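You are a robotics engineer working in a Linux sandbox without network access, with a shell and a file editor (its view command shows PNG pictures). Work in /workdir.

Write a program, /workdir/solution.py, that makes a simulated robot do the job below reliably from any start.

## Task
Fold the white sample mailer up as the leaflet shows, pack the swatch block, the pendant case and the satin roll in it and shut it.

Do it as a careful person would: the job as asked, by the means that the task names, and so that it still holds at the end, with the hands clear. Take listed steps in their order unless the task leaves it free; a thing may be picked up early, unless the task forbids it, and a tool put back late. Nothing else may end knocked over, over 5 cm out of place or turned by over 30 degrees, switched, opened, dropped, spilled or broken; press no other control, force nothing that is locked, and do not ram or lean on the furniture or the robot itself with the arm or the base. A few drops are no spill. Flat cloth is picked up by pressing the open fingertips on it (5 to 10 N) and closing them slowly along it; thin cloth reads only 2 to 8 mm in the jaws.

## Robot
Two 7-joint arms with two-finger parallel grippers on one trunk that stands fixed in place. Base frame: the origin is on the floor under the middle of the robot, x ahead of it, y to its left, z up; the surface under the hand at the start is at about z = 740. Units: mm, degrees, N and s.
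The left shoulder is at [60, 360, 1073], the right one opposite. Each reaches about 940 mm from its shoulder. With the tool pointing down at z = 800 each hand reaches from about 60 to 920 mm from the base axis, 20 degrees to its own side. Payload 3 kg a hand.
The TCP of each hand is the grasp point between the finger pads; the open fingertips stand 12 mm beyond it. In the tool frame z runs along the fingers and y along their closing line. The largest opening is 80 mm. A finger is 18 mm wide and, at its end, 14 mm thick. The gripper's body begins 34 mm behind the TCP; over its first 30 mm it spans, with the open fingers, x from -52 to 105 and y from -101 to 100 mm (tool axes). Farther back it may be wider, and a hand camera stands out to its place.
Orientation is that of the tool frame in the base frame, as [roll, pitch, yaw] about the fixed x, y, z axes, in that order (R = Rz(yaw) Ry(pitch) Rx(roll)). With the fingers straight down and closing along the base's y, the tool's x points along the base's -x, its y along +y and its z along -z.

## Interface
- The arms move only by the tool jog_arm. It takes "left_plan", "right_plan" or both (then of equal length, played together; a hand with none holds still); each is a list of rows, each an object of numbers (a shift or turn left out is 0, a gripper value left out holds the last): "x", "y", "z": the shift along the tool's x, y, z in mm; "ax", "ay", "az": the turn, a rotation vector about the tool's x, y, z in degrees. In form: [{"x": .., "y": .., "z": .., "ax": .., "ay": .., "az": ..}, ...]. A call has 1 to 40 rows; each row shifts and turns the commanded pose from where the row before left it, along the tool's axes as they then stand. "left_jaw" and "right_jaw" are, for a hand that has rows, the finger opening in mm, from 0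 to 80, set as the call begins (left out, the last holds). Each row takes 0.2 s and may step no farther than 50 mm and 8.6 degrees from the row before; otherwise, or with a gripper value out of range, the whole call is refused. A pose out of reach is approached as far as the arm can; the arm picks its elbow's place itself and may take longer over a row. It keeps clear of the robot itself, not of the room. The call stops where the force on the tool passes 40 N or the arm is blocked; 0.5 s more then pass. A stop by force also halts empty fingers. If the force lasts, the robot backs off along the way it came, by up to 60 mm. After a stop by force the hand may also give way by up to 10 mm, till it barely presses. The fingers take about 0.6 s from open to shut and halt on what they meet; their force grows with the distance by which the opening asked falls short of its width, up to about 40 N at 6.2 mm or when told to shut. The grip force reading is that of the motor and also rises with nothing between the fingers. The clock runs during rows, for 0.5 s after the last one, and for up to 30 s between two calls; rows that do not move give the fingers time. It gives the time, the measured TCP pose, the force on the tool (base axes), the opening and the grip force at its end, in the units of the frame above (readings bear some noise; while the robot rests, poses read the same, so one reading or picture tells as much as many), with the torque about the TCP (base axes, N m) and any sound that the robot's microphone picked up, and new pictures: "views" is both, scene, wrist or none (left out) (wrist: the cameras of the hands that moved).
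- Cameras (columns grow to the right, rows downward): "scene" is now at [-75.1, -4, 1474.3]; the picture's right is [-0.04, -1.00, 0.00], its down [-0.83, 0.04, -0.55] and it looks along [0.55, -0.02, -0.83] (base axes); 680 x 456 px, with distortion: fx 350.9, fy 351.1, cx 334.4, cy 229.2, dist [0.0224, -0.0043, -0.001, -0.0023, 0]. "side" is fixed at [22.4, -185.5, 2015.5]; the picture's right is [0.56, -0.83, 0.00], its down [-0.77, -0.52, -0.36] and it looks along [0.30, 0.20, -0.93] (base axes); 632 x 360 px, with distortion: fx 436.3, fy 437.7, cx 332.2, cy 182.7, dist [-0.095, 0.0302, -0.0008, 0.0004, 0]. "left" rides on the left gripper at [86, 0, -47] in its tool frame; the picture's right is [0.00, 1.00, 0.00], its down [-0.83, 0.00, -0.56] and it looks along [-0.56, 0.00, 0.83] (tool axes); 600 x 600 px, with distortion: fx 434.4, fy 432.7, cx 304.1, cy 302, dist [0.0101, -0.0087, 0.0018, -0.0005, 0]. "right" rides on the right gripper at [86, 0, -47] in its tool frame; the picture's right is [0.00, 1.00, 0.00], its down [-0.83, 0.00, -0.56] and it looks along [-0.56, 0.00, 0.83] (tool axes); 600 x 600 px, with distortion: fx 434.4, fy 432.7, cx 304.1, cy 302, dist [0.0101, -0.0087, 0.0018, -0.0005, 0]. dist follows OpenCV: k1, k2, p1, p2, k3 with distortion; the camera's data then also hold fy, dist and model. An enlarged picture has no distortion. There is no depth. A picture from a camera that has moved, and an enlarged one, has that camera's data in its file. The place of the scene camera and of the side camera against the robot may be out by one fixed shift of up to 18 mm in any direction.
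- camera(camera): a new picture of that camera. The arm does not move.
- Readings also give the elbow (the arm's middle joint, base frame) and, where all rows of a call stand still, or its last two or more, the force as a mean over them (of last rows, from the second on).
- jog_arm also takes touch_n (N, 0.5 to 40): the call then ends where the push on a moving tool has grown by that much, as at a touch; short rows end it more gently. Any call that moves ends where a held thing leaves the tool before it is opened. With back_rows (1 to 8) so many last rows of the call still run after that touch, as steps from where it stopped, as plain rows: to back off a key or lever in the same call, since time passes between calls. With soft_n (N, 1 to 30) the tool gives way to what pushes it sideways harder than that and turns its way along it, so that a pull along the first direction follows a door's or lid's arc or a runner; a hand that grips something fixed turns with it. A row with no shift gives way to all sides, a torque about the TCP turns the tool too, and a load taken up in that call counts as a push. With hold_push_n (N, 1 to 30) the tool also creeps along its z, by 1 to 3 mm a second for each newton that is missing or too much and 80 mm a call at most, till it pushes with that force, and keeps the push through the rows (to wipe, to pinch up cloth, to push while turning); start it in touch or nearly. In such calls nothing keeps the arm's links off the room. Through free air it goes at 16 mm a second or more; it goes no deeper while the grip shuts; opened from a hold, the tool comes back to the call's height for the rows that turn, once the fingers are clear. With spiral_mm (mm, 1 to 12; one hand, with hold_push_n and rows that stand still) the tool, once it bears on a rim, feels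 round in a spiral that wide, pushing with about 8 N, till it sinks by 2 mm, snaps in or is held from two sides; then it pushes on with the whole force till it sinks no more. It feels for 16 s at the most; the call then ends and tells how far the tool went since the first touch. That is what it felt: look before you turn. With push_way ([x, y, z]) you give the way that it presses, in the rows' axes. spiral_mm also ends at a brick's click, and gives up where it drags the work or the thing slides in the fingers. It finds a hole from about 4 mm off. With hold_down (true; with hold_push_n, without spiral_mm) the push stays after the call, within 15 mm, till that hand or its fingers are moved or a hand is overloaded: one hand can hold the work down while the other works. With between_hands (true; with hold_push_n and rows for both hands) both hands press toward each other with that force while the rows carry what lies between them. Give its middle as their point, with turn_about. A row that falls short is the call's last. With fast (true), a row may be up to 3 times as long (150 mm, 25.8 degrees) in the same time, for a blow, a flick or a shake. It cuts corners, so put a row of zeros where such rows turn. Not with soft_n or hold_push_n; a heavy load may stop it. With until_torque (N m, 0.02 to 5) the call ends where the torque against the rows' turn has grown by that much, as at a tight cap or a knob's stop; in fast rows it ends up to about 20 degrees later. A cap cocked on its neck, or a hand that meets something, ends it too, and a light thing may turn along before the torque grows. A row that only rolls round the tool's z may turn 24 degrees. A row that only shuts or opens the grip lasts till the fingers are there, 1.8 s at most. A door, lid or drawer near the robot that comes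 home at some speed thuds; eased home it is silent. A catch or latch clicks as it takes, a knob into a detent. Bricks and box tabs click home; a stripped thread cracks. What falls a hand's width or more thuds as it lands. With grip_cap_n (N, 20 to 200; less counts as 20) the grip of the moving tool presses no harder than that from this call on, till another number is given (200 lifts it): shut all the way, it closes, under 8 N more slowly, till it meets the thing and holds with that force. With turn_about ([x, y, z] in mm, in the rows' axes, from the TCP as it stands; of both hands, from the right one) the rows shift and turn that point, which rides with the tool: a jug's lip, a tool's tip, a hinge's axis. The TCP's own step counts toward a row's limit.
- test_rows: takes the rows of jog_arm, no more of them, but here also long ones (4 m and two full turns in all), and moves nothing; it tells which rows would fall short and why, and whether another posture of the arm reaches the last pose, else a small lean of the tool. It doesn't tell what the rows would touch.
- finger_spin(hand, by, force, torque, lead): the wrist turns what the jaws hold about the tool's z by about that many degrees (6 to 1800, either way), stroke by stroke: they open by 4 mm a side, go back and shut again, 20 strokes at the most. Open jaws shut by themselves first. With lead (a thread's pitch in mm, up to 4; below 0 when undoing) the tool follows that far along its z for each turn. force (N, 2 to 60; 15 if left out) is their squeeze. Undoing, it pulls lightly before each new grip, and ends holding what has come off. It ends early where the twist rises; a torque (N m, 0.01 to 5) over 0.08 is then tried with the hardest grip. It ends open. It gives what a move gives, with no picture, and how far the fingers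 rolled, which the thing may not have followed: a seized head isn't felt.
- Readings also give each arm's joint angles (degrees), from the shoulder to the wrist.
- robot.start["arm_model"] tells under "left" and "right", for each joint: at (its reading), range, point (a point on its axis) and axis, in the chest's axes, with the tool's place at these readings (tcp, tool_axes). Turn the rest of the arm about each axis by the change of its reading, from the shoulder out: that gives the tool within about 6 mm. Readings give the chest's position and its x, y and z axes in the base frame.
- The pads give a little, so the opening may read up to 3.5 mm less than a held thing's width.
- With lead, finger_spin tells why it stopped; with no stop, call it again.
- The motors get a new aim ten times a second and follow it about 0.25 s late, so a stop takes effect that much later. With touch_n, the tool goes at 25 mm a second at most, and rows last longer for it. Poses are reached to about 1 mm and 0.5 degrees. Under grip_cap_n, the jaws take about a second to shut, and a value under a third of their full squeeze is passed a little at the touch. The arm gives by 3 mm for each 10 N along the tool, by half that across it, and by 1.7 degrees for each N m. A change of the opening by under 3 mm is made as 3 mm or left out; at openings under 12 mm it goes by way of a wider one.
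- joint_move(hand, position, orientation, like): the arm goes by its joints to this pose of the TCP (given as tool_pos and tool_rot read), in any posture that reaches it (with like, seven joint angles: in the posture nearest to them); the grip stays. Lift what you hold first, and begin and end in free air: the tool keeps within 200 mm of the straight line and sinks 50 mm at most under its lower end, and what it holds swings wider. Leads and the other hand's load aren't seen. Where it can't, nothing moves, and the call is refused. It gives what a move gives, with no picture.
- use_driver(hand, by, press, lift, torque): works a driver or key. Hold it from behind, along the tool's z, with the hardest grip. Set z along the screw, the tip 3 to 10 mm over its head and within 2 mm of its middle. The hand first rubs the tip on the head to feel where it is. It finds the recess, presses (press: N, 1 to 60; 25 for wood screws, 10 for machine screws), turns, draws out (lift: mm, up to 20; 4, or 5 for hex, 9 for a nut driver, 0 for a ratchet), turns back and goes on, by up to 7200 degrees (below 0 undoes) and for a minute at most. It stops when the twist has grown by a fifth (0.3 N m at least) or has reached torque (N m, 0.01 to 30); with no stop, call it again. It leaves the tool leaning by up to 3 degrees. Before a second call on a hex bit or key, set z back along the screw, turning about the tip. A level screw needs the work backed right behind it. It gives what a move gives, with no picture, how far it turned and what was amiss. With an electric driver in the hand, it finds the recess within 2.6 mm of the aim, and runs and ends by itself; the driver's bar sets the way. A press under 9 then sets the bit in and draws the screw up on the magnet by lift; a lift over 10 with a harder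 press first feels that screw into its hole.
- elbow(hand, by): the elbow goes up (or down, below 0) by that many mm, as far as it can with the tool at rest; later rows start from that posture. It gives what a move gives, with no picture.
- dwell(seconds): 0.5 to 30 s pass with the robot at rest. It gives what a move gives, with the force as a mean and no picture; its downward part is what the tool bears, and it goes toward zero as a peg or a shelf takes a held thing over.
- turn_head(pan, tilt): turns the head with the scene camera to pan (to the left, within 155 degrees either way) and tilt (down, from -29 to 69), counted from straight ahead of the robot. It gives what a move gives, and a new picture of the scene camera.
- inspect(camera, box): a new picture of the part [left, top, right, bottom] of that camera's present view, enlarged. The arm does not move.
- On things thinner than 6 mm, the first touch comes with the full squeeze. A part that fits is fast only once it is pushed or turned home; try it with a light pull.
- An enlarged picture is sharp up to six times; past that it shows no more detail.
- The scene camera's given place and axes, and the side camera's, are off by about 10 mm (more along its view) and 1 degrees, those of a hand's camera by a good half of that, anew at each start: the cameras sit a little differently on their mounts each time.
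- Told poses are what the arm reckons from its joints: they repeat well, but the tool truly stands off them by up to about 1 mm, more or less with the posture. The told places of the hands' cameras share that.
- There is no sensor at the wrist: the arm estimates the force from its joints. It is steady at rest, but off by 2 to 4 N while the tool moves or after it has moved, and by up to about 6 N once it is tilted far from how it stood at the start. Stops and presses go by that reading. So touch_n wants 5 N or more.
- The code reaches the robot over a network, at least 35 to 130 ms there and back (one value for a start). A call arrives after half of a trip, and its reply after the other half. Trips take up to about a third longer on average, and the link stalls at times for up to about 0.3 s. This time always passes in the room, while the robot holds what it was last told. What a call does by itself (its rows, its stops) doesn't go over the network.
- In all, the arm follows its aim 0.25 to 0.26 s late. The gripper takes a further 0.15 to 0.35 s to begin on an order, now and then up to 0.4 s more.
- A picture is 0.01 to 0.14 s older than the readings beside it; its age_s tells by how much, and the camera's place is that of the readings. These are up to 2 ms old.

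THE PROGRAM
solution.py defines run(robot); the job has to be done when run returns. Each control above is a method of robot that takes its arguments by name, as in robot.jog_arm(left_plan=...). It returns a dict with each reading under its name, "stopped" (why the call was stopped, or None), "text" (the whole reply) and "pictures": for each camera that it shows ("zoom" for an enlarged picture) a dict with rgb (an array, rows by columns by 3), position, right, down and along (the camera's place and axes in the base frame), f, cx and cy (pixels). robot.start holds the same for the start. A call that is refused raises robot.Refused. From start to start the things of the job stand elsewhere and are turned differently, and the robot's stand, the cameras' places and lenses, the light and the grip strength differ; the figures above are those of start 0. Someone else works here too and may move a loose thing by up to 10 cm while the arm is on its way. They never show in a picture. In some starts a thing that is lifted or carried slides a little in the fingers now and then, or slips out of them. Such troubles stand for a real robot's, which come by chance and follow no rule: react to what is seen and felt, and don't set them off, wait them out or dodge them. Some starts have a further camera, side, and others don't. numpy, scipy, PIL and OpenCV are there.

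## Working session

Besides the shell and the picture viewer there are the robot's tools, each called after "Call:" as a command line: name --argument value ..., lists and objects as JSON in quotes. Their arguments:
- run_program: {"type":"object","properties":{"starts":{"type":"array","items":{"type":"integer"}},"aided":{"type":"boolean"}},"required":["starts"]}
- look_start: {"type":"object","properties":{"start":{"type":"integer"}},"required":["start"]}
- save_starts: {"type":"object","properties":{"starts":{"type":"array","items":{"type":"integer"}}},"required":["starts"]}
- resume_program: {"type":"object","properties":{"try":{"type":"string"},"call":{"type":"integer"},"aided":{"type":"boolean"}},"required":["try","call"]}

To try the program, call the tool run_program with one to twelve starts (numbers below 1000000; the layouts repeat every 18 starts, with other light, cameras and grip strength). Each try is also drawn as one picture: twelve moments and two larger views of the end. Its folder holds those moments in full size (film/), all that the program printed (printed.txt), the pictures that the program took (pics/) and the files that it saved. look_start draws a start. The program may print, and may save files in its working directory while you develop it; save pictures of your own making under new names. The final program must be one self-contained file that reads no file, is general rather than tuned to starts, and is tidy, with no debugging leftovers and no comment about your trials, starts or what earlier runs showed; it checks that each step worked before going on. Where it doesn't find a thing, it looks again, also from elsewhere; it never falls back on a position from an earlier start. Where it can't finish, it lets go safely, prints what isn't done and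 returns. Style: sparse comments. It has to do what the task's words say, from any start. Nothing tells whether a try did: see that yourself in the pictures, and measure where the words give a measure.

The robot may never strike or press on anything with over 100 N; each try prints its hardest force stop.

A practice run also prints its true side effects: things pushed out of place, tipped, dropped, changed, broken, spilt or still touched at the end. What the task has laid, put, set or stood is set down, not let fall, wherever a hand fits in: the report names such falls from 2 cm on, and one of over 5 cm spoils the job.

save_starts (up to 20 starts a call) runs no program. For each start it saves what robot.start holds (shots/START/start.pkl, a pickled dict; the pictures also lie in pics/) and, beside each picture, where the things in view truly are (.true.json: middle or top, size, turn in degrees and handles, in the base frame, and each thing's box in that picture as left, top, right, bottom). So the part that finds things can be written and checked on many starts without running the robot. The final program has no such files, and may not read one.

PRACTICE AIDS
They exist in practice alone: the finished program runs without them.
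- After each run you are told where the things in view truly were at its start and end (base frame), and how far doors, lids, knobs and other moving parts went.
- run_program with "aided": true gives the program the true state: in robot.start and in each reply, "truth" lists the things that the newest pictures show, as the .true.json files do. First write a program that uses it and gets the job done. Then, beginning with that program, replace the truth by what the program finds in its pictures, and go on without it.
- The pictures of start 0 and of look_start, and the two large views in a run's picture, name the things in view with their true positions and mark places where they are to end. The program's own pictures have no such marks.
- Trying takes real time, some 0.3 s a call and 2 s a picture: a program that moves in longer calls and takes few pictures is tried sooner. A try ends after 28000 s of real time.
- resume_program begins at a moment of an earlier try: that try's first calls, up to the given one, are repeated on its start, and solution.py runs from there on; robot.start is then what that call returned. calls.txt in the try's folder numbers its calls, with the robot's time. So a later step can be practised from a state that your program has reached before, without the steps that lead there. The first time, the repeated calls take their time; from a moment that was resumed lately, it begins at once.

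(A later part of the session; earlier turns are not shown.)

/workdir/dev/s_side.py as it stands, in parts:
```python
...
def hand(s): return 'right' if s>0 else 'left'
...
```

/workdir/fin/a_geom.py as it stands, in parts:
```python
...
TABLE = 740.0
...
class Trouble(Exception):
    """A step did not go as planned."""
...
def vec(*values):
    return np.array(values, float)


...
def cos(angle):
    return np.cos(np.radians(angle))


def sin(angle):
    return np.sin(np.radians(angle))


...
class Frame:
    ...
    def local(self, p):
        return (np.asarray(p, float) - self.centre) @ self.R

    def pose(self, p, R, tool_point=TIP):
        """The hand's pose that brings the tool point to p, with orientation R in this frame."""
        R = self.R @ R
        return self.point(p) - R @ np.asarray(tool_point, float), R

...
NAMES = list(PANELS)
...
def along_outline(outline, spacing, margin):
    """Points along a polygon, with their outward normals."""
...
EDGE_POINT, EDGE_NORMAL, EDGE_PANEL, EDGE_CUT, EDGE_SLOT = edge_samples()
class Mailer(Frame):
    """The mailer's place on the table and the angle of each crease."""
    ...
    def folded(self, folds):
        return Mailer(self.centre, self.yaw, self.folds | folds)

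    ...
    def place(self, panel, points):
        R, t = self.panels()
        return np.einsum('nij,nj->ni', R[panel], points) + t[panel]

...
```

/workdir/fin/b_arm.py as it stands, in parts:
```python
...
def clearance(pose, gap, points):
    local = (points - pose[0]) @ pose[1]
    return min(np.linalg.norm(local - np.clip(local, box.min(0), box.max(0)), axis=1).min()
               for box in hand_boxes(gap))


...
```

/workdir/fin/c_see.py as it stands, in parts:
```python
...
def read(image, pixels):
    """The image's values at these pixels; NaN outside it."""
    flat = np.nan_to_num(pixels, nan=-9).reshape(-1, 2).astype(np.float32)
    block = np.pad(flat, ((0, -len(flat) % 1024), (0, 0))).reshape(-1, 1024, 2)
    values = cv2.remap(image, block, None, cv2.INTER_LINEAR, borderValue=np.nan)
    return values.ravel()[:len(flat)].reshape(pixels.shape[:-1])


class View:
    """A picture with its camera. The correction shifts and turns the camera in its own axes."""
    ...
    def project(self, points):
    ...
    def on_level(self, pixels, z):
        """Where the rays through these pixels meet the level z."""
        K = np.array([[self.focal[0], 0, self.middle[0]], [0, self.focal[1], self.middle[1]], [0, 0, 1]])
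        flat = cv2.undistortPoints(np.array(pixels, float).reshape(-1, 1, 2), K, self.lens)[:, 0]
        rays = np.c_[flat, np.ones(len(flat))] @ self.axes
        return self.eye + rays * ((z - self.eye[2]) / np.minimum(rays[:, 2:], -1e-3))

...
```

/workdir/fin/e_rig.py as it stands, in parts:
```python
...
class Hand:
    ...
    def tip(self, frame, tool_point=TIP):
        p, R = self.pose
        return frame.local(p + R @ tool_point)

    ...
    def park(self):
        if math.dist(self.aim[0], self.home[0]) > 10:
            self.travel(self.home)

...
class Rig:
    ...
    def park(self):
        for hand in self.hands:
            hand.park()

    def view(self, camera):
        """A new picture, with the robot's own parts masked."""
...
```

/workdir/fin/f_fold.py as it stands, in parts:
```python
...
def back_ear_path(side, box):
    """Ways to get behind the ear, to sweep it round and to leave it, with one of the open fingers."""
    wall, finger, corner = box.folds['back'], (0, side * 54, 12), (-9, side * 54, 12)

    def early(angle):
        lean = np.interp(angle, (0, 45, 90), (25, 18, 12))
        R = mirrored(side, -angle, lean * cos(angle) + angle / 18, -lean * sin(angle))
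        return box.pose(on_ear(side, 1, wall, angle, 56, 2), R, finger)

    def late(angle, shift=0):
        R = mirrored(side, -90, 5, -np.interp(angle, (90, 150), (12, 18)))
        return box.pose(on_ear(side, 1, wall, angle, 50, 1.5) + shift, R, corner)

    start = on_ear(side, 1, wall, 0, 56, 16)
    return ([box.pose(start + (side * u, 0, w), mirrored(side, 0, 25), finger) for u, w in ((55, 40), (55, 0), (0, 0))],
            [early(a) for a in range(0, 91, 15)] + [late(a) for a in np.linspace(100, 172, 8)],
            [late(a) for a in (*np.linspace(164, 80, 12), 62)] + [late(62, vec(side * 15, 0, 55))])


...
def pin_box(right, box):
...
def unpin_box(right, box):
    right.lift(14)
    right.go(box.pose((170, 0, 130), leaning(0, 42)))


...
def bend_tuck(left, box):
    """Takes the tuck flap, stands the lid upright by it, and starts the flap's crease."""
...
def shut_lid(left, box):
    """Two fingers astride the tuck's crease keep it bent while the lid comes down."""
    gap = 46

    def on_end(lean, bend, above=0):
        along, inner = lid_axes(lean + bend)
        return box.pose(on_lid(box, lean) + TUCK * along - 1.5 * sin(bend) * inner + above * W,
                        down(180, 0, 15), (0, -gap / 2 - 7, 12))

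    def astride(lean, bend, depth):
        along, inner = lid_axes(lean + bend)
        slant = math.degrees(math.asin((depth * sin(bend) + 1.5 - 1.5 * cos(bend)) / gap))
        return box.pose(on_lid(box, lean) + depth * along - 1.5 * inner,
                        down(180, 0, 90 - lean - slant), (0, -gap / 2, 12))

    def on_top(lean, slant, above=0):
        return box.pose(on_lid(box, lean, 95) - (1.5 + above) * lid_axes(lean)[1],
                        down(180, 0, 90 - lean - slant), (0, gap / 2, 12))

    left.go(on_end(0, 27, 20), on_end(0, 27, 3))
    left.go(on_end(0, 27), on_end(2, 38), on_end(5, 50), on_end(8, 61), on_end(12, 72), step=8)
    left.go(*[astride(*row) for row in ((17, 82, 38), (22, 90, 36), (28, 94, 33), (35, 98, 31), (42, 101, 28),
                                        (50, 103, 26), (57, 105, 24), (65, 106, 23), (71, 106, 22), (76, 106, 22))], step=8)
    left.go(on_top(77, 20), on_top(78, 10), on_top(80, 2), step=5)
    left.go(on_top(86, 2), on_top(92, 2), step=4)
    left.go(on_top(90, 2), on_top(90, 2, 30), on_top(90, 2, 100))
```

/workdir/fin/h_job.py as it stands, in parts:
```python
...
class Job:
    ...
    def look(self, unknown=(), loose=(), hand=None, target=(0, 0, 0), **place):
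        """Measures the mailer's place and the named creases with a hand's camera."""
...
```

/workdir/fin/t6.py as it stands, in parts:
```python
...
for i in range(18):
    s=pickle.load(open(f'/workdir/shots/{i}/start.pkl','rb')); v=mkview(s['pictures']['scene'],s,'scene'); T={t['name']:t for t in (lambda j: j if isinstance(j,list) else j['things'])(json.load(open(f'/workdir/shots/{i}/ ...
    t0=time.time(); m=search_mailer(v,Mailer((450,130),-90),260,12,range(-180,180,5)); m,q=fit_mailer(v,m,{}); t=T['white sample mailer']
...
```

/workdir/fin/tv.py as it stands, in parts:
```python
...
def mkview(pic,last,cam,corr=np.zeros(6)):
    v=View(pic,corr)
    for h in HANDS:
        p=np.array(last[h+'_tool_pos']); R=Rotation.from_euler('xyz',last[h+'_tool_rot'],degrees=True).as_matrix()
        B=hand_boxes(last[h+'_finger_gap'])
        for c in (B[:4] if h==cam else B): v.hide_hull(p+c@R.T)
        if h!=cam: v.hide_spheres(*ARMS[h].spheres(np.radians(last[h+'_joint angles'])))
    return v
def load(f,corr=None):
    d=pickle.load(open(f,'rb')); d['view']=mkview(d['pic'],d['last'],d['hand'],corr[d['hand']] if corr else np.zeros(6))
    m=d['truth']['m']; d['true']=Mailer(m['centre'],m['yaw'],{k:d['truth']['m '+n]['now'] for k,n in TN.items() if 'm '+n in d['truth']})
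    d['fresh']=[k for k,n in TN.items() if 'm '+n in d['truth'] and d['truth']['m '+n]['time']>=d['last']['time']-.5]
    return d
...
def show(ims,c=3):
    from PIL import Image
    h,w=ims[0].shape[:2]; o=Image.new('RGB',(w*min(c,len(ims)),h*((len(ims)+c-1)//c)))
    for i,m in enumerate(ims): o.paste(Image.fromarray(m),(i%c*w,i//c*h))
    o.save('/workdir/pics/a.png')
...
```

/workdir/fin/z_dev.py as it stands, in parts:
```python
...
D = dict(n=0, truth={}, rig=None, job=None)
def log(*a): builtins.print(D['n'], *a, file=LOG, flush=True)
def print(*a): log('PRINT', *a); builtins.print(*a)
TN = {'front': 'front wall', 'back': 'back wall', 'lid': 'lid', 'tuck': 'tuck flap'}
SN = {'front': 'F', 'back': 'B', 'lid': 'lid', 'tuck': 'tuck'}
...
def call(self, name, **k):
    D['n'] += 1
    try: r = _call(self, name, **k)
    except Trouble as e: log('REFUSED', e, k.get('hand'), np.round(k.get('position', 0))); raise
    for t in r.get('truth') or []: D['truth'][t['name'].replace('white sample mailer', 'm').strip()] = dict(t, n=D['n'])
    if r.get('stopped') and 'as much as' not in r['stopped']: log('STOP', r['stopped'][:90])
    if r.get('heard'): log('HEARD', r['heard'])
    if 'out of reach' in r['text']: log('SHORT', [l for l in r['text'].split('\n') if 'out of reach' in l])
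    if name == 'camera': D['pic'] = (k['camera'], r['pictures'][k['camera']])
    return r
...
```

```bash
cd /workdir; fin/lg 2
```

```text
== runs/081_start2 169 328.5 s jog_arm
3 FIT scene q0.87 [426. 218.] -123 mv [ 2. -3.] err [ 9.9 -8.6] -0.1
5 FIT right q0.49 [436. 222.] -122 mv [-8.  6.] err [ 1.5 -2.8] 1.2
15 FIT scene q0.87 [426. 218.] -123 mv [ 9. -9.] err [ 9.9 -8.5] -0.1
18 > raise_front
18 > pin_for_front left right
29 > fold_front left right
46 FIT left q0.96 [448. 215.] -121 mv [ 0. 11.] err [0.9 1. ] 0.1 F 75/77
47 > raise_back
47 > carry
62 FIT left q0.95 [458. 217.] -15 mv [-2. -3.] err [ 0.3 -0.5] 0.1 F 78/77
63 > pin_for_back right
71 > fold_back left right
99 FIT left q0.90 [458. 217.] -15 mv [ 0. -1.] err [ 0.4 -1.3] -0.1 F 75/75 B 66/66 lid 1/0
100 > lock_sides
100 > carry
114 FIT left q0.92 [457. 260.] -90 mv [ 1. -2.] err [0.6 0.5] 0.2 F 74/77 B 60/60 lid 1/0
115 > pin_side right
125 FIT left q0.90 [458. 261.] -90 mv [-0.  0.] err [0.1 0.6] 0.2 F 76/77 B 59/60 lid 1/0
125 > fold_ears left
139 FIT left q0.91 [458. 260.] -90 mv [ 1. -0.] err [0.8 0.5] 0.2 F 70/70 B 58/58 lid 0/0 Lfe 87/86 Lbe 88
139 > pin_ears left
153   < pin_ears None ('l', [-95.9, 0.0, 50.1], 37.4)
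159 FIT right q0.74 [458. 260.] -90 mv [0. 0.] err [ 0.9 -0.5] 0.1 lid -33/-33
159 > fold_ears right
164 STOP stopped in row 5 (right hand): the force on the tool passed its limit at 46 N (the reading
164 HEARD thud
169 PRINT Stopped: stopped in row 5 (right hand): the force on the tool passed its limit at 46 N (the readings are from after the stop); the commanded pose is now the measured one. Not done:
== runs/081_start9 406 767.2 s joint_move
5 FIT scene q0.49 [484.  49.] -101 mv [-10.  -8.] err [-2.5 17.4] -0.5
7 FIT right q0.57 [468.  56.] -101 mv [ -4. -16.] err [-6.6  1.1] 0.1
17 FIT scene q0.49 [483.  49.] -101 mv [-0. 17.] err [-2.1 17.4] -0.5
20 > raise_front
20 > pin_for_front left right
31 > fold_front left right
48 FIT left q0.97 [480.  49.] -100 mv [-0. 13.] err [-1.1  0.3] 0.2 F 75/77
49 > raise_back
49 > carry
64 FIT left q0.95 [462.  98.] -15 mv [ 2. -2.] err [-0.7 -0. ] -0.5 F 77/77
65 > pin_for_back right
73 > fold_back left right
101 FIT left q0.91 [464.  99.] -16 mv [2. 1.] err [-0.1  0.8] 0.1 F 77/77 B 72/72 lid 0/-0
102 > lock_sides
102 > carry
116 FIT left q0.95 [458. 201.] -90 mv [-1. -2.] err [-0.9  0.2] 0.1 F 77/77 B 65/65 lid 0/-1
117 > pin_side right
127 FIT left q0.91 [458. 202.] -90 mv [-1. -0.] err [-1.7 -0.1] 0.1 F 77/77 B 65/65 lid 0/-1
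127 > fold_ears left
141 FIT left q0.91 [458. 201.] -90 mv [0. 0.] err [-1.3  0. ] 0.2 F 67/71 B 64/64 lid -1/-1 Lfe 86 Lbe 89
141 > pin_ears left
155   < pin_ears None ('l', [-96.4, 1.0, 47.7], 38.0)
161 FIT right q0.81 [457. 200.] -90 mv [ 1. -1.] err [-0.1 -0.8] 0.4 lid -37/-39
161 > fold_ears right
175 FIT right q0.83 [459. 200.] -90 mv [-0.  1.] err [-0.3  0.7] -0.5 lid -35/-39 Rfe 90/89 Rbe 105/105
175 > roll_side right
199 STOP stopped in row 3 (right hand): the held thing left the tool; the commanded pose is now the
201   < roll_side 0.15749396800129034 ('r', [104.2, 0.0, 19.4], 9.1)
201 > seat_side right
207   < seat_side False ('r', [103.3, 1.1, 12.1], 11.1)
207 > clamp_side right
214   < clamp_side None ('r', [104.2, -51.6, 12.0], 9.1)
214 > unpin_ears left
220 FIT left q0.82 [458. 203.] -91 mv [-3. -1.] err [-1.3 -1.9] -0.3 lid -18/-20 Rt 90/69 Ri 90/111
220 > roll_side left
245   < roll_side 0.057493968001267604 ('l', [-105.3, 8.0, 20.1], 9.2)
245 > seat_side left
246 HEARD click, click
247   < seat_side True ('l', [-104.7, 8.2, 9.5], 10.8)
252 HEARD click, click
257 FIT left q0.69 [459. 204.] -91 mv [-0.  1.] err [-0.6 -1. ] -0.0 lid -19/-20 Rt 90/82
258 > pack_all
258 > carry
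258 > pack swatch block
263 SPOT swatch [ 398. -304.] top 768  box [509. -52.] err [0.  0.6] 1 a -0
265 SPOT swatch [ 398. -304.] top 767  box [509. -52.] err [-0.4  1. ] -0 a -0
265 > pick right swatch block
270   < pick None ('r', [508.5, -52.0, 14.9], 44.6)
271 > set_down right swatch block
279 FIT left q0.69 [459. 204.] -91 mv [0. 0.] err [-0.6 -0.8] 0.0 lid -19/-20 Rt 90/82
279 SPOT swatch [462. 248.] top 764  box [-44.   2.] err [-0.8  0.7] 3 a 0
280 > pack pendant case
285 SPOT pendan [ 482. -324.] top 768  box [527.  32.] err [0.8 0.4] 1 a -0
287 SPOT pendan [ 482. -323.] top 767  box [526.  32.] err [0.8 1. ] 0 a -0
287 > pick right pendant case
292   < pick None ('r', [525.6, 32.3, 14.8], 50.4)
293 > set_down right pendant case
301 FIT left q0.69 [459. 203.] -91 mv [1. 0.] err [ 0.3 -0.8] 0.1 lid -19/-20 Rt 90/82
301 SPOT swatch [462. 247.] top 765  box [-44.   2.] err [-0.9  0. ] 4 a 0
301 SPOT pendan [430. 164.] top 765  box [ 40. -29.] err [-1.1  1.6] 4 a -0
302 > pack satin roll
307 SPOT satin  [ 565. -342.] top 770  box [543. 114.] err [0.6 1.6] 3 a 0
309 SPOT satin  [ 564. -342.] top 769  box [543. 113.] err [0.3 1.6] 2 a -0
309 > pick right satin roll
314   < pick None ('r', [543.9, 113.2, 18.9], 51.0)
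315 STOP stopped in row 18 (right hand): the held thing left the tool; the commanded pose is now th
315 PRINT Backing out: stopped in row 18 (right hand): the held thing left the tool; the commanded pose is now the measured one
322 FIT left q0.70 [460. 203.] -91 mv [-0.  1.] err [-0.  -0.2] 0.1 lid -19/-20 Rt 90/82
322 SPOT swatch [463. 247.] top 764  box [-44.   2.] err [-0.4  0. ] 3 a 0
322 SPOT pendan [430. 164.] top 765  box [ 40. -29.] err [-0.6  1.6] 4 a -0
328 SPOT satin  [ 409. -256.] top 769  box [459. -44.] err [0.6 0.4] 2 a -0
330 SPOT satin  [ 408. -255.] top 768  box [459. -44.] err [0.2 0.8] 1 a -0
330 > pick right satin roll
335   < pick None ('r', [458.8, -42.9, 18.5], 50.8)
336 > set_down right satin roll
344 FIT left q0.69 [460. 203.] -91 mv [-0. -0.] err [-1.4 -0.5] -0.1 lid -19/-20 Rt 90/82
344 SPOT swatch [462. 247.] top 765  box [-44.   2.] err [-0.7  0. ] 4 a 0
344 SPOT pendan [430. 164.] top 765  box [ 40. -29.] err [-0.9  1.6] 4 a -0
344 SPOT satin  [490. 162.] top 765  box [41. 31.] err [-1.   1.7] 4 a -0
345 > bend_wings
345 > fold_wings
372 FIT left q0.62 [459. 197.] -91 mv [ 6. -0.] err [-1.  -0.8] -0.3 lid -19/-19 Lw 93/93 Rw 95/95 Rt 90/82
373 > shut
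373 > pin_box right
379   < pin_box None ('r', [109.6, 0.7, 55.2], 0.0)
379 > bend_tuck left
390 > shut_lid left
394 STOP stopped in row 3 (left hand): the force on the tool passed its limit at 44 N (the readings
394 PRINT Backing out: stopped in row 3 (left hand): the force on the tool passed its limit at 44 N (the readings are from after the stop); the commanded pose is now the measured one
405 FIT left q0.55 [476. 201.] -91 mv [-4. 16.] err [-1.   0.7] -0.1 lid 80/41 tuck 68/52 Rt 90/81
405 FIT left q0.55 [476. 201.] -91 mv [-4. 16.] err [-1.   0.7] -0.1 lid 81/41 tuck 68/52 Rt 90/81
406 PRINT Stopped: it did not work in several tries. Not done: shut the lid.
```

```bash
cd /workdir; ls runs/081_start2/film runs/081_start9/film | head -40; sed -n '160,170p' runs/081_start2/calls.txt; sed -n '388,398p' runs/081_start9/calls.txt
```

```text
runs/081_start2/film:
00_0s.png
01_25s.png
02_29s.png
03_46s.png
04_63s.png
05_93s.png
06_118s.png
07_144s.png
08_176s.png
09_228s.png
10_276s.png
11_328s.png

runs/081_start9/film:
00_0s.png
01_29s.png
02_49s.png
03_85s.png
04_138s.png
05_196s.png
06_319s.png
07_440s.png
08_521s.png
09_571s.png
10_672s.png
11_767s.png
160 314.6 s jog_arm
161 315.3 s jog_arm
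162 317.2 s joint_move
163 319.5 s jog_arm
164 321.1 s jog_arm
165 323.7 s jog_arm
166 325.1 s jog_arm
167 326.0 s jog_arm
168 327.4 s jog_arm
169 328.5 s jog_arm
388 733.1 s jog_arm
389 734.9 s jog_arm
390 736.0 s jog_arm
391 738.0 s jog_arm
392 741.0 s jog_arm
393 746.0 s jog_arm
394 747.2 s jog_arm
395 749.0 s jog_arm
396 750.4 s jog_arm
397 751.2 s jog_arm
398 752.6 s jog_arm
```

View /workdir/runs/081_start2/film.png

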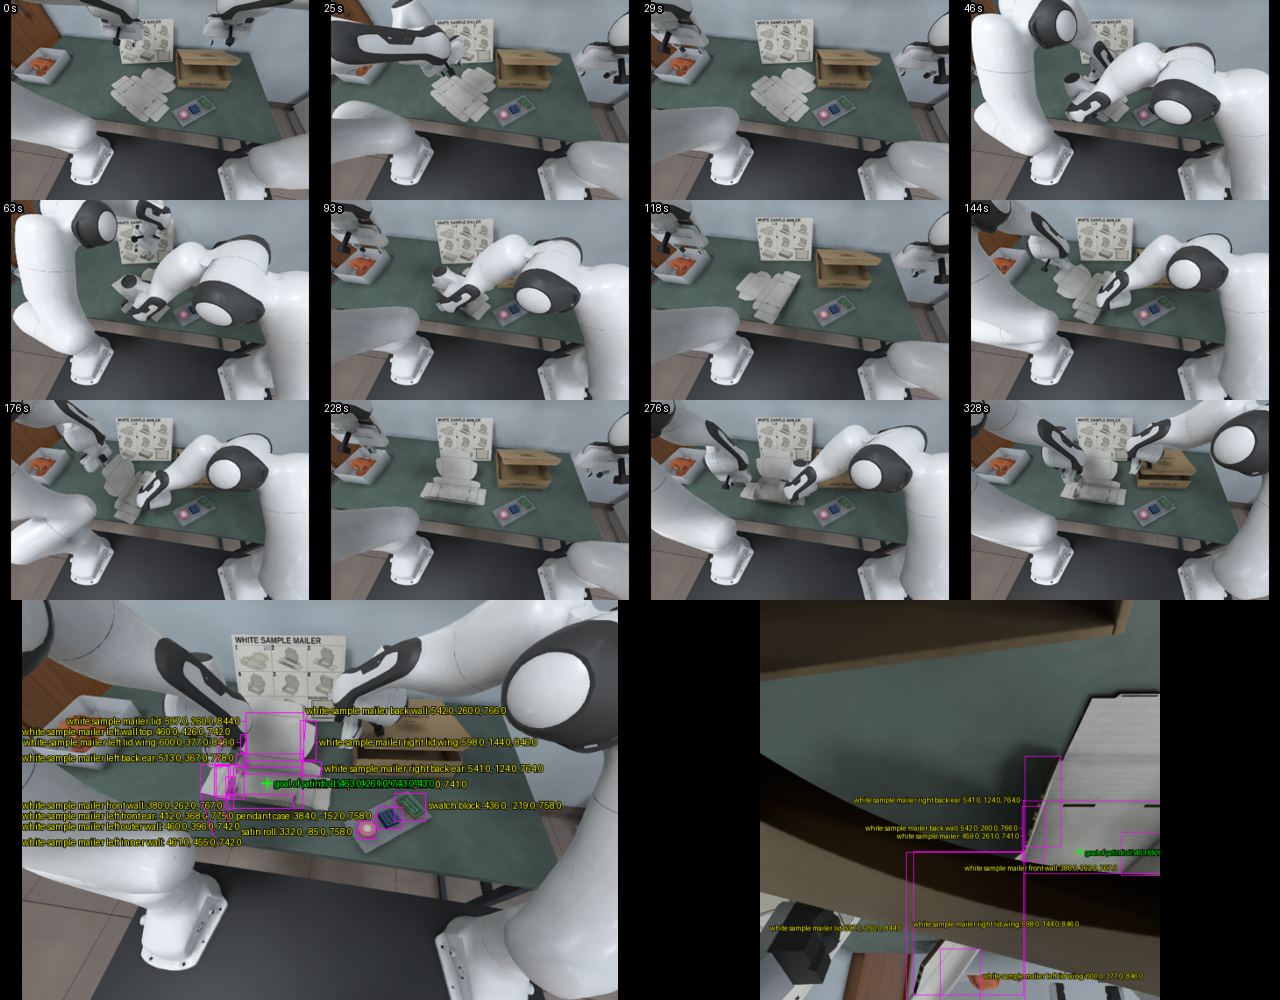

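```bash
cd /workdir; python3 - <<'E'
import json,glob,numpy as np
for i in range(18):
    T={}
    for f in glob.glob(f'shots/{i}/pics/*.true.json'):
        j=json.load(open(f)); 
        for t in (j if isinstance(j,list) else j['things']): T[t['name']]=t
    if i==2: print({k:{a:b for a,b in v.items() if a!='box'} for k,v in T.items() if 'mailer' not in k})
    o=f'{i} '
    m=T['white sample mailer']; Y=max(T[n]['centre'][1] for n in ('swatch block','satin roll','pendant case'))+75
    x0=np.clip(460,m['centre'][0]-15,m['centre'][0]+105); o+=f"x0 {x0:.0f} Y {Y:.0f} y2 {np.clip(Y+275,200,300):.0f}"
    for k,t in T.items():
        if 'mailer' in k or k in('swatch block','satin roll','pendant case','sample board','mailing box lid'): continue
        o+=f" | {k} {t['centre'][:2]} {t.get('yaw')}"
        if k=='mailing box':
            a=np.radians(t['yaw']); R=np.array([[np.cos(a),-np.sin(a)],[np.sin(a),np.cos(a)]]); s=np.array(t['size'][:2])/2
            C=np.array([t['centre'][:2]+R@(s*(p,q)) for p in(-1,1) for q in(-1,1)]); c=C[np.argmax(C[:,1]-C[:,0])]
            o+=f" corner {c.round()} in box u {np.clip(Y+275,200,300)-c[1]:.0f} v {c[0]-x0:.0f} lid {T.get('mailing box lid',{}).get('now')}"
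    print(o)
E
```

```text
0 x0 460 Y -135 y2 200
1 x0 460 Y -127 y2 200 | mailing box [690.0, -374.0] 93.0 corner [ 516. -208.] in box u 408 v 56 lid 25.6 | leaflet [812.0, 132.0] -90.0
{'swatch block': {'name': 'swatch block', 'centre': [436.0, -219.0, 758.0], 'size': [85.0, 45.0, 18.0], 'yaw': -139.0, 'tilt': 0, 'foot_top_z': [749.0, 767.0]}, 'pendant case': {'name': 'pendant case', 'centre': [384.0, -152.0, 758.0], 'size': [52.0, 52.0, 18.0], 'yaw': -146.0, 'tilt': 0, 'foot_top_z': [749.0, 767.0]}, 'satin roll': {'name': 'satin roll', 'centre': [332.0, -85.0, 758.0], 'size': [52.0, 52.0, 18.0], 'yaw': -142.0, 'tilt': 0, 'foot_top_z': [749.0, 767.0]}, 'mailing box lid': {'name': 'mailing box lid', 'centre': [744.0, -187.0, 900.0], 'handles': [[611.0, -203.0, 967.0]], 'moves': 'turns', 'axis': [-0.12, 0.99, 0.0], 'pivot': [905.0, -168.0, 822.0], 'now': 25.8, 'shut_open': [0.0, 125.0]}, 'mailing box': {'name': 'mailing box', 'centre': [741.0, -187.0, 781.0], 'size': [350.0, 330.0, 82.0], 'yaw': -83.0, 'tilt': 0, 'foot_top_z': [740.0, 821.0]}}
2 x0 460 Y -10 y2 265 | mailing box [741.0, -187.0] -83.0 corner [556. -33.] in box u 298 v 96 lid 25.8
3 x0 460 Y -86 y2 200
4 x0 495 Y -3 y2 272
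5 x0 460 Y -145 y2 200 | leaflet [917.0, 97.0] -88.0 | mailing box [785.0, -315.0] 89.0 corner [ 623. -137.] in box u 337 v 163 lid 25.6
6 x0 460 Y -91 y2 200
7 x0 460 Y 24 y2 299 | mailing box [763.0, -214.0] 166.0 corner [633. -12.] in box u 311 v 173 lid 25.8
8 x0 460 Y -119 y2 200 | leaflet [823.0, 173.0] -78.0
9 x0 460 Y -230 y2 200
10 x0 460 Y -194 y2 200 | leaflet [850.0, 40.0] -90.0
11 x0 460 Y -56 y2 219
12 x0 460 Y -216 y2 200
13 x0 460 Y -90 y2 200 | leaflet [864.0, 65.0] -98.0
14 x0 460 Y -49 y2 226
15 x0 430 Y -193 y2 200 | leaflet [788.0, 179.0] -88.0
16 x0 460 Y -26 y2 249
17 x0 531 Y 19 y2 294
```

```bash
cd /workdir; cat > /tmp/top.py <<'E'
exec(open('/workdir/fin/tv.py').read())
ims=[]
for i in range(18):
    s=pickle.load(open(f'/workdir/shots/{i}/start.pkl','rb')); v=View(s['pictures']['scene'])
    X,Y=np.meshgrid(np.arange(1000,150,-2.5),np.arange(500,-650,-2.5),indexing='ij'); P=np.stack([X,Y,X*0+740],-1)
    px=v.project(P).astype(np.float32); im=cv2.remap(v.rgb,px,None,cv2.INTER_LINEAR).clip(0,255).astype(np.uint8)
    for x in range(200,1000,100): cv2.line(im,(0,int((1000-x)/2.5)),(459,int((1000-x)/2.5)),(255,255,0) if x==500 else (90,90,200),1)
    for y in range(-600,500,100): cv2.line(im,(int((500-y)/2.5),0),(int((500-y)/2.5),339),(255,255,0) if y==0 else (90,90,200),1)
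    cv2.putText(im,str(i),(5,25),0,.9,(255,0,0),2); ims.append(cv2.resize(im,None,fx=.8,fy=.8,interpolation=cv2.INTER_AREA))
show(ims,5)
E
python3 /tmp/top.py
```

```text
(no output)
```

View /workdir/pics/a.png

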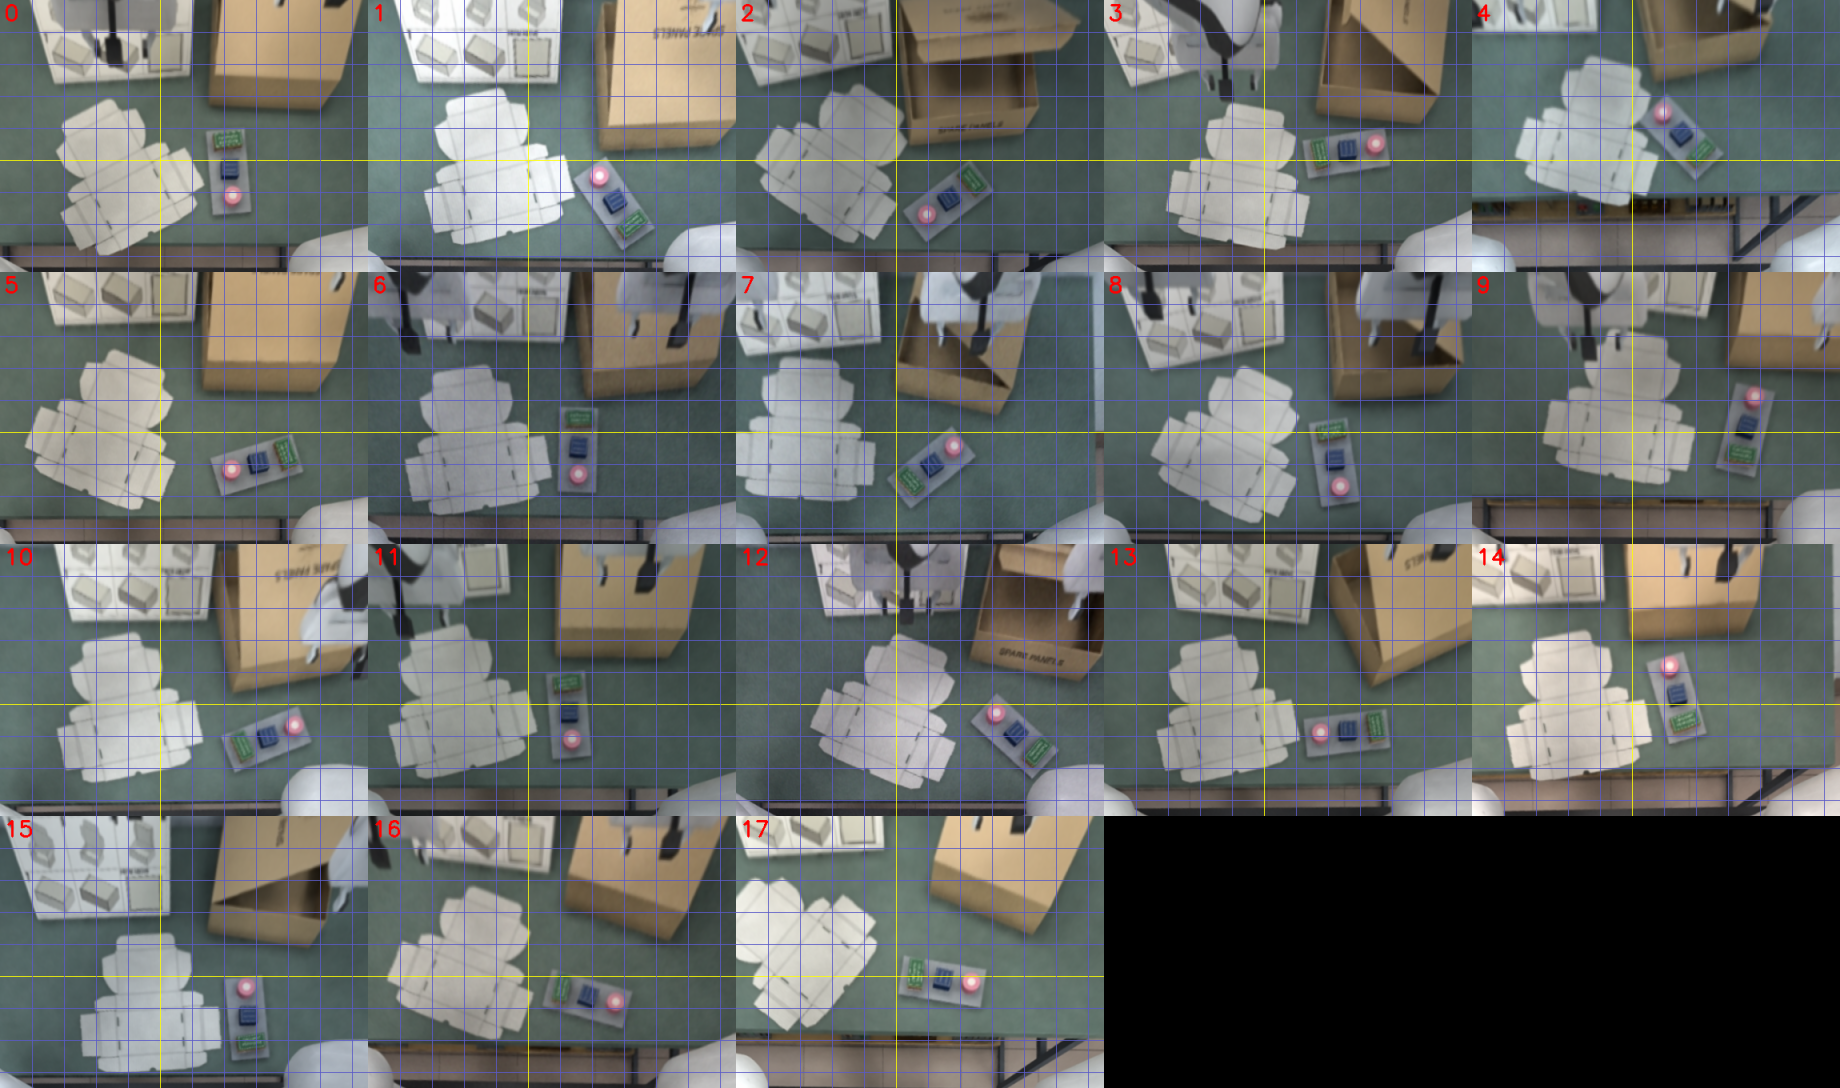

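```bash
cd /workdir/fin
python3 - <<'E'
s=open('d_item.py').read()
s+='''def carton_bounds(view):
    """Points round the space that the brown carton at the back of the table may take up."""
    red, green, blue = np.moveaxis(np.log(cv2.GaussianBlur(view.rgb, (0, 0), 1.5) + 6), -1, 0)
    mask = ((red - green > .06) & (2 * green - red - blue > 0) & (red - blue > .3) & (view.hidden == 0)).astype(np.uint8)
    mask = cv2.morphologyEx(mask, cv2.MORPH_OPEN, np.ones((5, 5), np.uint8))
    points = [np.full((1, 3), 9999.0)]
    for contour in cv2.findContours(mask, cv2.RETR_EXTERNAL, cv2.CHAIN_APPROX_SIMPLE)[0]:
        outline = view.on_level(contour[:, 0], TABLE)[:, :2].astype(np.float32)
        if cv2.contourArea(contour) > 800 and outline[:, 0].min() > 400 and np.abs(outline[:, 1]).min() < 500:
            foot = along_outline(cv2.convexHull(outline)[:, 0], 12, 0)[0]
            points += [np.c_[foot, np.full(len(foot), TABLE + w)] for w in range(10, 240, 25)]
    return np.vstack(points)


'''
open('d_item.py','w').write(s)
E
cat > /tmp/top.py <<'E'
exec(open('/workdir/fin/tv.py').read()); exec(open('/workdir/fin/f_fold.py').read())
ims=[]
for i in range(18):
    s=pickle.load(open(f'/workdir/shots/{i}/start.pkl','rb')); v=mkview(s['pictures']['scene'],s,'scene')
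    X,Y=np.meshgrid(np.arange(1000,350,-2.5),np.arange(300,-650,-2.5),indexing='ij'); P=np.stack([X,Y,X*0+740],-1)
    px=v.project(P).astype(np.float32); im=cv2.remap(v.rgb,px,None,cv2.INTER_LINEAR).clip(0,255).astype(np.uint8)
    for x,y,z in carton_bounds(v): cv2.circle(im,(int((300-y)/2.5),int((1000-x)/2.5)),2,(255,0,0),-1)
    cv2.putText(im,str(i),(5,25),0,.9,(255,0,0),2); ims.append(cv2.resize(im,None,fx=.65,fy=.65,interpolation=cv2.INTER_AREA))
show(ims,6)
for side,folds in ((-1,dict(back=56,front=77)),(-1,dict(back=66,front=77)),(1,dict(back=90,front=90,lid=-30)),(1,dict(back=90,front=90,lid=-39))):
    b=Mailer((460,200),-90,folds); P=b.place(EDGE_PANEL,EDGE_POINT); a=back_ear_path(side,b)[0][2]
    print(side,folds,[round(min(clearance((a[0]+b.R@vec(side*o,0,w),a[1]),80,P) for w in range(0,260,8))) for o in (0,15,25,35,55)])
E
python3 /tmp/top.py
```

```text
-1 {'back': 56, 'front': 77} [0, 8, 11, 19, 37]
-1 {'back': 66, 'front': 77} [0, 10, 13, 20, 36]
1 {'back': 90, 'front': 90, 'lid': -30} [0, 11, 15, 21, 34]
1 {'back': 90, 'front': 90, 'lid': -39} [0, 11, 15, 21, 34]
```

View /workdir/pics/a.png

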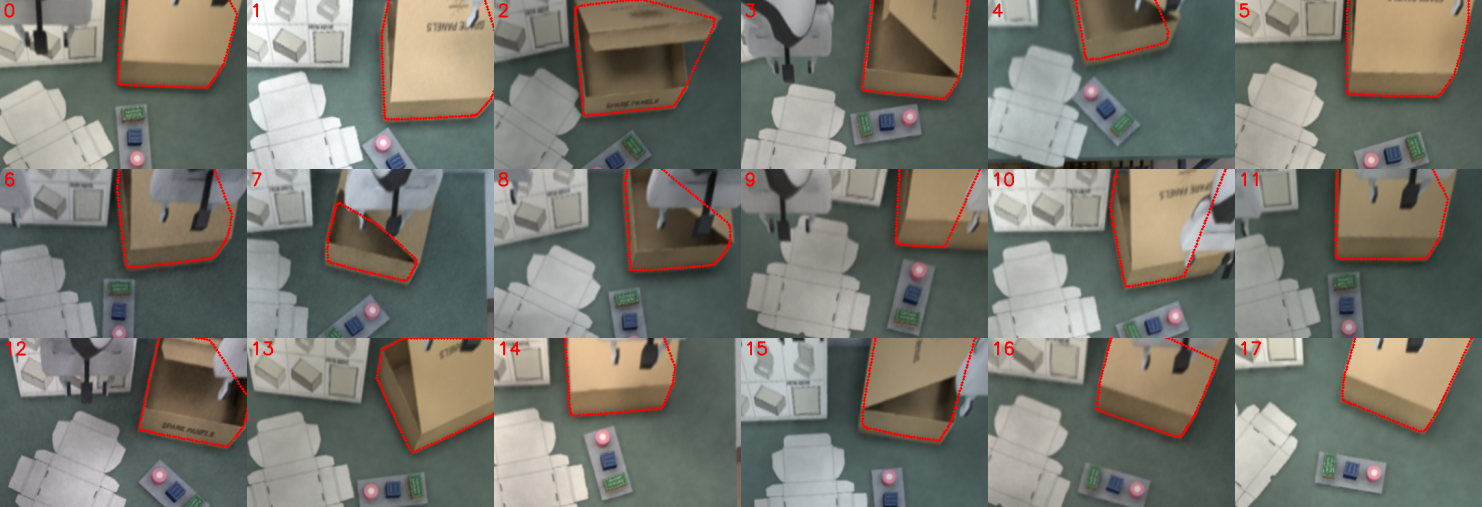

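```bash
cd /workdir/fin
cat > x_common.py <<'E'

def rep(tag='', cams=('scene', 'side')):
    j = D['job']; n0 = D['n']
    for c in cams:
        try: j.rig.call('camera', camera=c)
        except Exception: pass
    T = D['truth']; o = ''
    for k in NAMES[1:]:
        t = T.get('m ' + TN[k])
        if t and t['n'] > n0 and abs(t['now']) > 2 and (k in WATCH or abs(t['now'] - 90) > 3): o += f" {SN[k]}={t['now']:.0f}"
    log(tag, '|', o, '| m', j.box.local(T['m']['centre'])[:2], *[(h.name[0], (np.array(j.rig.now[h.name + '_force']) @ j.box.R).round().tolist(), h.tip(j.box).round(1).tolist(), h.gap) for h in j.rig.hands if h.pose[0][2] < 1030])
WATCH = ('lid', 'tuck')
def watch(hand):
    go = hand.go
    def g(*p, **k):
        r = go(*p, **k); rep(len(p)); return r
    hand.go = g
E
cat x_common.py - > x1.py <<'E'
def run(robot):
    j = Job(robot)
    pin_box(j.right, j.box)
    watch(j.left)
    try:
        bend_tuck(j.left, j.box); shut_lid(j.left, j.box)
    except Trouble as e: log(e)
E
./mk run=081_start9 at=shut extra=x1.py
```

```text
resume 081_start9 373
```

Call:
resume_program --try "081_start9" --call 373 --aided true

```text
start 9: the program ran to its end; ended at 750 s after 47 calls; force stops 1, the hardest at 46 N; side effects: sample mailer flap is still touched; sample mailer right side is still touched; picture: runs/082_start9/film.png
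truly, at the start (base frame, mm): white sample mailer middle [466.0, 50.0, 741.0], turned -101.0 degrees; swatch block middle [398.0, -305.0, 758.0], turned 80.0 degrees; white sample mailer inside top [470.0, 50.0, 743.0], turned -101.0 degrees; pendant case middle [481.0, -324.0, 758.0], turned 73.0 degrees; satin roll middle [564.0, -344.0, 758.0], turned 77.0 degrees; white sample mailer back wall middle [562.0, 32.0, 741.0], turned to -0.0 degrees (shut 90.0, open 0.0); white sample mailer left outer wall middle [491.0, 183.0, 741.0], turned to 0.0 degrees (shut 90.0, open 0.0); white sample mailer front wall middle [370.0, 68.0, 741.0], turned to 0.0 degrees (shut 90.0, open 0.0); white sample mailer left wall top middle [496.0, 212.0, 741.0], turned to 0.0 degrees (shut 90.0, open 0.0); sample board middle [481.0, -324.0, 744.0], turned 77.0 degrees; white sample mailer left back ear middle [586.0, 167.0, 741.0], turned to 0.0 degrees (shut 90.0, open 0.0); white sample mailer left front ear middle [396.0, 203.0, 741.0], turned to -0.0 degrees (shut 90.0, open 0.0); white sample mailer left inner wall middle [501.0, 241.0, 741.0], turned to 0.0 degrees (shut 90.0, open 0.0); white sample mailer right outer wall middle [441.0, -82.0, 741.0], turned to 0.0 degrees (shut 90.0, open 0.0); white sample mailer lid middle [657.0, 15.0, 741.0], turned to 0.0 degrees (shut 90.0, open 0.0); white sample mailer right back ear middle [536.0, -102.0, 741.0], turned to 0.0 degrees (shut 90.0, open 0.0)
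truly, at the end (base frame, mm): white sample mailer middle [468.0, 197.0, 742.0], turned -91.0 degrees; white sample mailer inside top [472.0, 197.0, 743.0], turned -91.0 degrees; white sample mailer right wall top middle [466.0, 92.0, 795.0], turned to 81.1 degrees (shut 90.0, open 0.0); white sample mailer right lid wing middle [463.0, 102.0, 799.0], turned to 95.3 degrees (shut 90.0, open 0.0); white sample mailer right outer wall middle [465.0, 89.0, 768.0], turned to 89.6 degrees (shut 90.0, open 0.0); white sample mailer tuck flap middle [395.0, 199.0, 819.0], turned to 75.5 degrees (shut 90.0, open 0.0); white sample mailer right back ear middle [506.0, 92.0, 768.0], turned to 89.6 degrees (shut 90.0, open 0.0); white sample mailer lid middle [474.0, 197.0, 816.0], turned to 72.9 degrees (shut 90.0, open 0.0); white sample mailer front wall middle [395.0, 199.0, 768.0], turned to 88.1 degrees (shut 90.0, open 0.0); white sample mailer back wall middle [540.0, 196.0, 768.0], turned to 88.8 degrees (shut 90.0, open 0.0); white sample mailer left lid wing middle [467.0, 294.0, 799.0], turned to 92.7 degrees (shut 90.0, open 0.0); white sample mailer left wall top middle [470.0, 303.0, 795.0], turned to 90.4 degrees (shut 90.0, open 0.0); white sample mailer left front ear middle [429.0, 303.0, 768.0], turned to 89.6 degrees (shut 90.0, open 0.0); white sample mailer left inner wall middle [470.0, 299.0, 768.0], turned to 88.9 degrees (shut 90.0, open 0.0); white sample mailer left outer wall middle [470.0, 306.0, 768.0], turned to 89.5 degrees (shut 90.0, open 0.0); white sample mailer left back ear middle [510.0, 302.0, 768.0], turned to 89.6 degrees (shut 90.0, open 0.0)
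truly, parts that move: white sample mailer back wall turns from 90 (shut) to 0 (open) degrees: -0 at the start, -0 to 136.1 on the way, 88.8 at the end; white sample mailer left outer wall turns from 90 (shut) to 0 (open) degrees: 0 at the start, 0 to 90.5 on the way, 89.5 at the end; white sample mailer front wall turns from 90 (shut) to 0 (open) degrees: 0 at the start, 0 to 136.5 on the way, 88.1 at the end; white sample mailer left wall top turns from 90 (shut) to 0 (open) degrees: 0 at the start, 0 to 98.8 on the way, 90.4 at the end; white sample mailer left back ear turns from 90 (shut) to 0 (open) degrees: 0 at the start, -4.5 to 171.3 on the way, 89.6 at the end; white sample mailer left front ear turns from 90 (shut) to 0 (open) degrees: -0 at the start, -2.6 to 166.3 on the way, 89.6 at the end; white sample mailer left inner wall turns from 90 (shut) to 0 (open) degrees: 0 at the start, 0 to 108.5 on the way, 88.9 at the end; white sample mailer right outer wall turns from 90 (shut) to 0 (open) degrees: 0 at the start, -0.1 to 90.5 on the way, 89.6 at the end
```

```bash
cd /workdir; fin/lg 1
```

```text
== runs/082_start9 420 750.1 s jog_arm
373 > pin_box right
379   < pin_box None ('r', [109.3, 0.7, 55.2], 0.0)
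379 > bend_tuck left
382 4 |  lid=-19 Rw=95 Rt=82 Ri=98 | m [1.  0.8] ('r', [2.0, -2.0, 19.0], [109.4, 0.8, 55.1], 0.0)
386 2 |  lid=-19 Rw=95 Rt=82 Ri=98 | m [0.9 1.8] ('l', [-1.0, 1.0, -1.0], [35.5, 123.3, 202.5], 59.7) ('r', [5.0, -0.0, 20.0], [109.7, 1.1, 54.7], 0.0)
389 4 |  lid=-19 Rw=95 Rt=82 Ri=98 | m [0.9 1.8] ('l', [1.0, 1.0, -2.0], [35.3, 123.4, 202.3], 2.9) ('r', [4.0, 0.0, 20.0], [109.6, 1.3, 54.7], 0.0)
392 1 |  lid=-19 Rw=95 Rt=82 Ri=98 | m [0.9 1.8] ('l', [2.0, 1.0, -1.0], [35.3, 123.4, 202.3], 2.9) ('r', [4.0, 0.0, 20.0], [109.6, 1.3, 54.7], 0.0)
395 10 |  lid=14 Rw=95 Rt=82 Ri=98 | m [-0.   0.7] ('l', [0.0, 1.0, -3.0], [34.9, 30.6, 205.0], 2.9) ('r', [4.0, 0.0, 20.0], [109.5, 1.2, 54.2], 0.0)
398 6 |  lid=-4 Rw=95 Rt=82 Ri=98 | m [-0.   0.7] ('l', [-0.0, 0.0, -3.0], [34.6, 82.6, 210.4], 2.9) ('r', [3.0, 0.0, 19.0], [109.9, 1.4, 53.8], 0.0)
401 15 |  tuck=51 Rw=95 Rt=82 Ri=98 | m [-0.   0.7] ('l', [0.0, -3.0, 3.0], [34.8, 65.9, 205.3], 2.9) ('r', [4.0, 1.0, 19.0], [109.8, 1.8, 53.8], 0.0)
404 9 |  tuck=26 Rw=95 Rt=82 Ri=98 | m [-0.1  1.7] ('l', [-1.0, 0.0, -1.0], [34.9, 62.9, 208.9], 2.9) ('r', [5.0, -0.0, 20.0], [109.9, 1.9, 53.8], 0.0)
407 4 |  tuck=24 Rw=95 Rt=82 Ri=98 | m [-0.1  1.7] ('l', [-1.0, -0.0, -1.0], [34.9, 63.0, 209.2], 46.1) ('r', [4.0, 0.0, 20.0], [109.6, 1.8, 53.8], 0.0)
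410 1 |  tuck=24 Rw=95 Rt=82 Ri=98 | m [-0.1  1.7] ('l', [-1.0, -0.0, -1.0], [35.0, 43.1, 247.2], 46.1) ('r', [4.0, 1.0, 19.0], [109.7, 1.9, 53.7], 0.0)
410 > shut_lid left
413 2 |  tuck=24 Rw=95 Rt=82 Ri=98 | m [-0.1  1.7] ('l', [-2.0, 1.0, -1.0], [34.9, 80.0, 230.1], 46.1) ('r', [5.0, -0.0, 21.0], [109.7, 1.9, 53.7], 0.0)
416 5 |  lid=13 tuck=71 Rw=95 Rt=82 Ri=98 | m [-0.1  1.7] ('l', [1.0, -1.0, 2.0], [35.3, 25.0, 190.5], 46.5) ('r', [4.0, 1.0, 19.0], [109.7, 2.1, 53.7], 0.0)
419 10 |  lid=72 tuck=96 Rw=95 Rt=82 Ri=98 | m [-1.1  1.7] ('l', [-3.0, -2.0, 23.0], [35.4, -41.1, 80.5], 48.4) ('r', [3.0, 3.0, 19.0], [109.9, 2.1, 53.1], 0.0)
420 STOP stopped in row 4 (left hand): the force on the tool passed its limit at 46 N (the readings
420 stopped in row 4 (left hand): the force on the tool passed its limit at 46 N (the readings are from after the stop); the commanded pose is now the measured one
```

```bash
cd /workdir/fin
python3 - <<'E'
s=open('f_fold.py').read()
s=s.replace("((55, 40), (55, 0), (0, 0))","((30, 40), (30, 0), (0, 0))")
old=s[s.index("    left.go(*[astride(*row) for row in ((17, 82"):s.index("    left.go(on_top(77, 20)")]
s=s.replace(old,'''    left.go(*[astride(*row) for row in ((17, 82, 38), (22, 90, 36), (28, 96, 33), (35, 102, 31), (42, 107, 28))], step=8)
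    for bend in (114, 122):
        left.go(astride(50, bend - 4, 27), astride(57, bend - 2, 26), astride(65, bend, 25), step=8)
        if not left.go(astride(71, bend, 24), astride(77, bend, 21), step=3, touch_n=10):
            break
        left.go(astride(65, bend, 25), astride(57, bend - 2, 26), step=8)
    else:
        raise Trouble('the tuck flap does not get in behind the front wall')
''').replace("left.go(on_top(77, 20), on_top(78, 10), on_top(80, 2), step=5)","left.go(on_top(78, 20), on_top(79, 10), on_top(81, 2), step=5)")
open('f_fold.py','w').write(s)
E
cat x_common.py - > x1.py <<'E'
def run(robot):
    j = Job(robot)
    pin_box(j.right, j.box)
    try:
        bend_tuck(j.left, j.box); watch(j.left); shut_lid(j.left, j.box)
    except Trouble as e: log(e); return
    del j.left.go
    unpin_box(j.right, j.box); j.rig.park(); j.box = j.box.folded({'lid': 90, 'tuck': 90})
    for b,t,d in ((None,15,430),(None,35,430),(180,45,380),(180,60,380),(-135,50,380)):
        j.look({'lid': (-30, 92), 'tuck': (0, 100)}, tilt=t, bearing=b, distance=d)
E
./mk run=081_start9 at=shut extra=x1.py
```

```text
resume 081_start9 373
```

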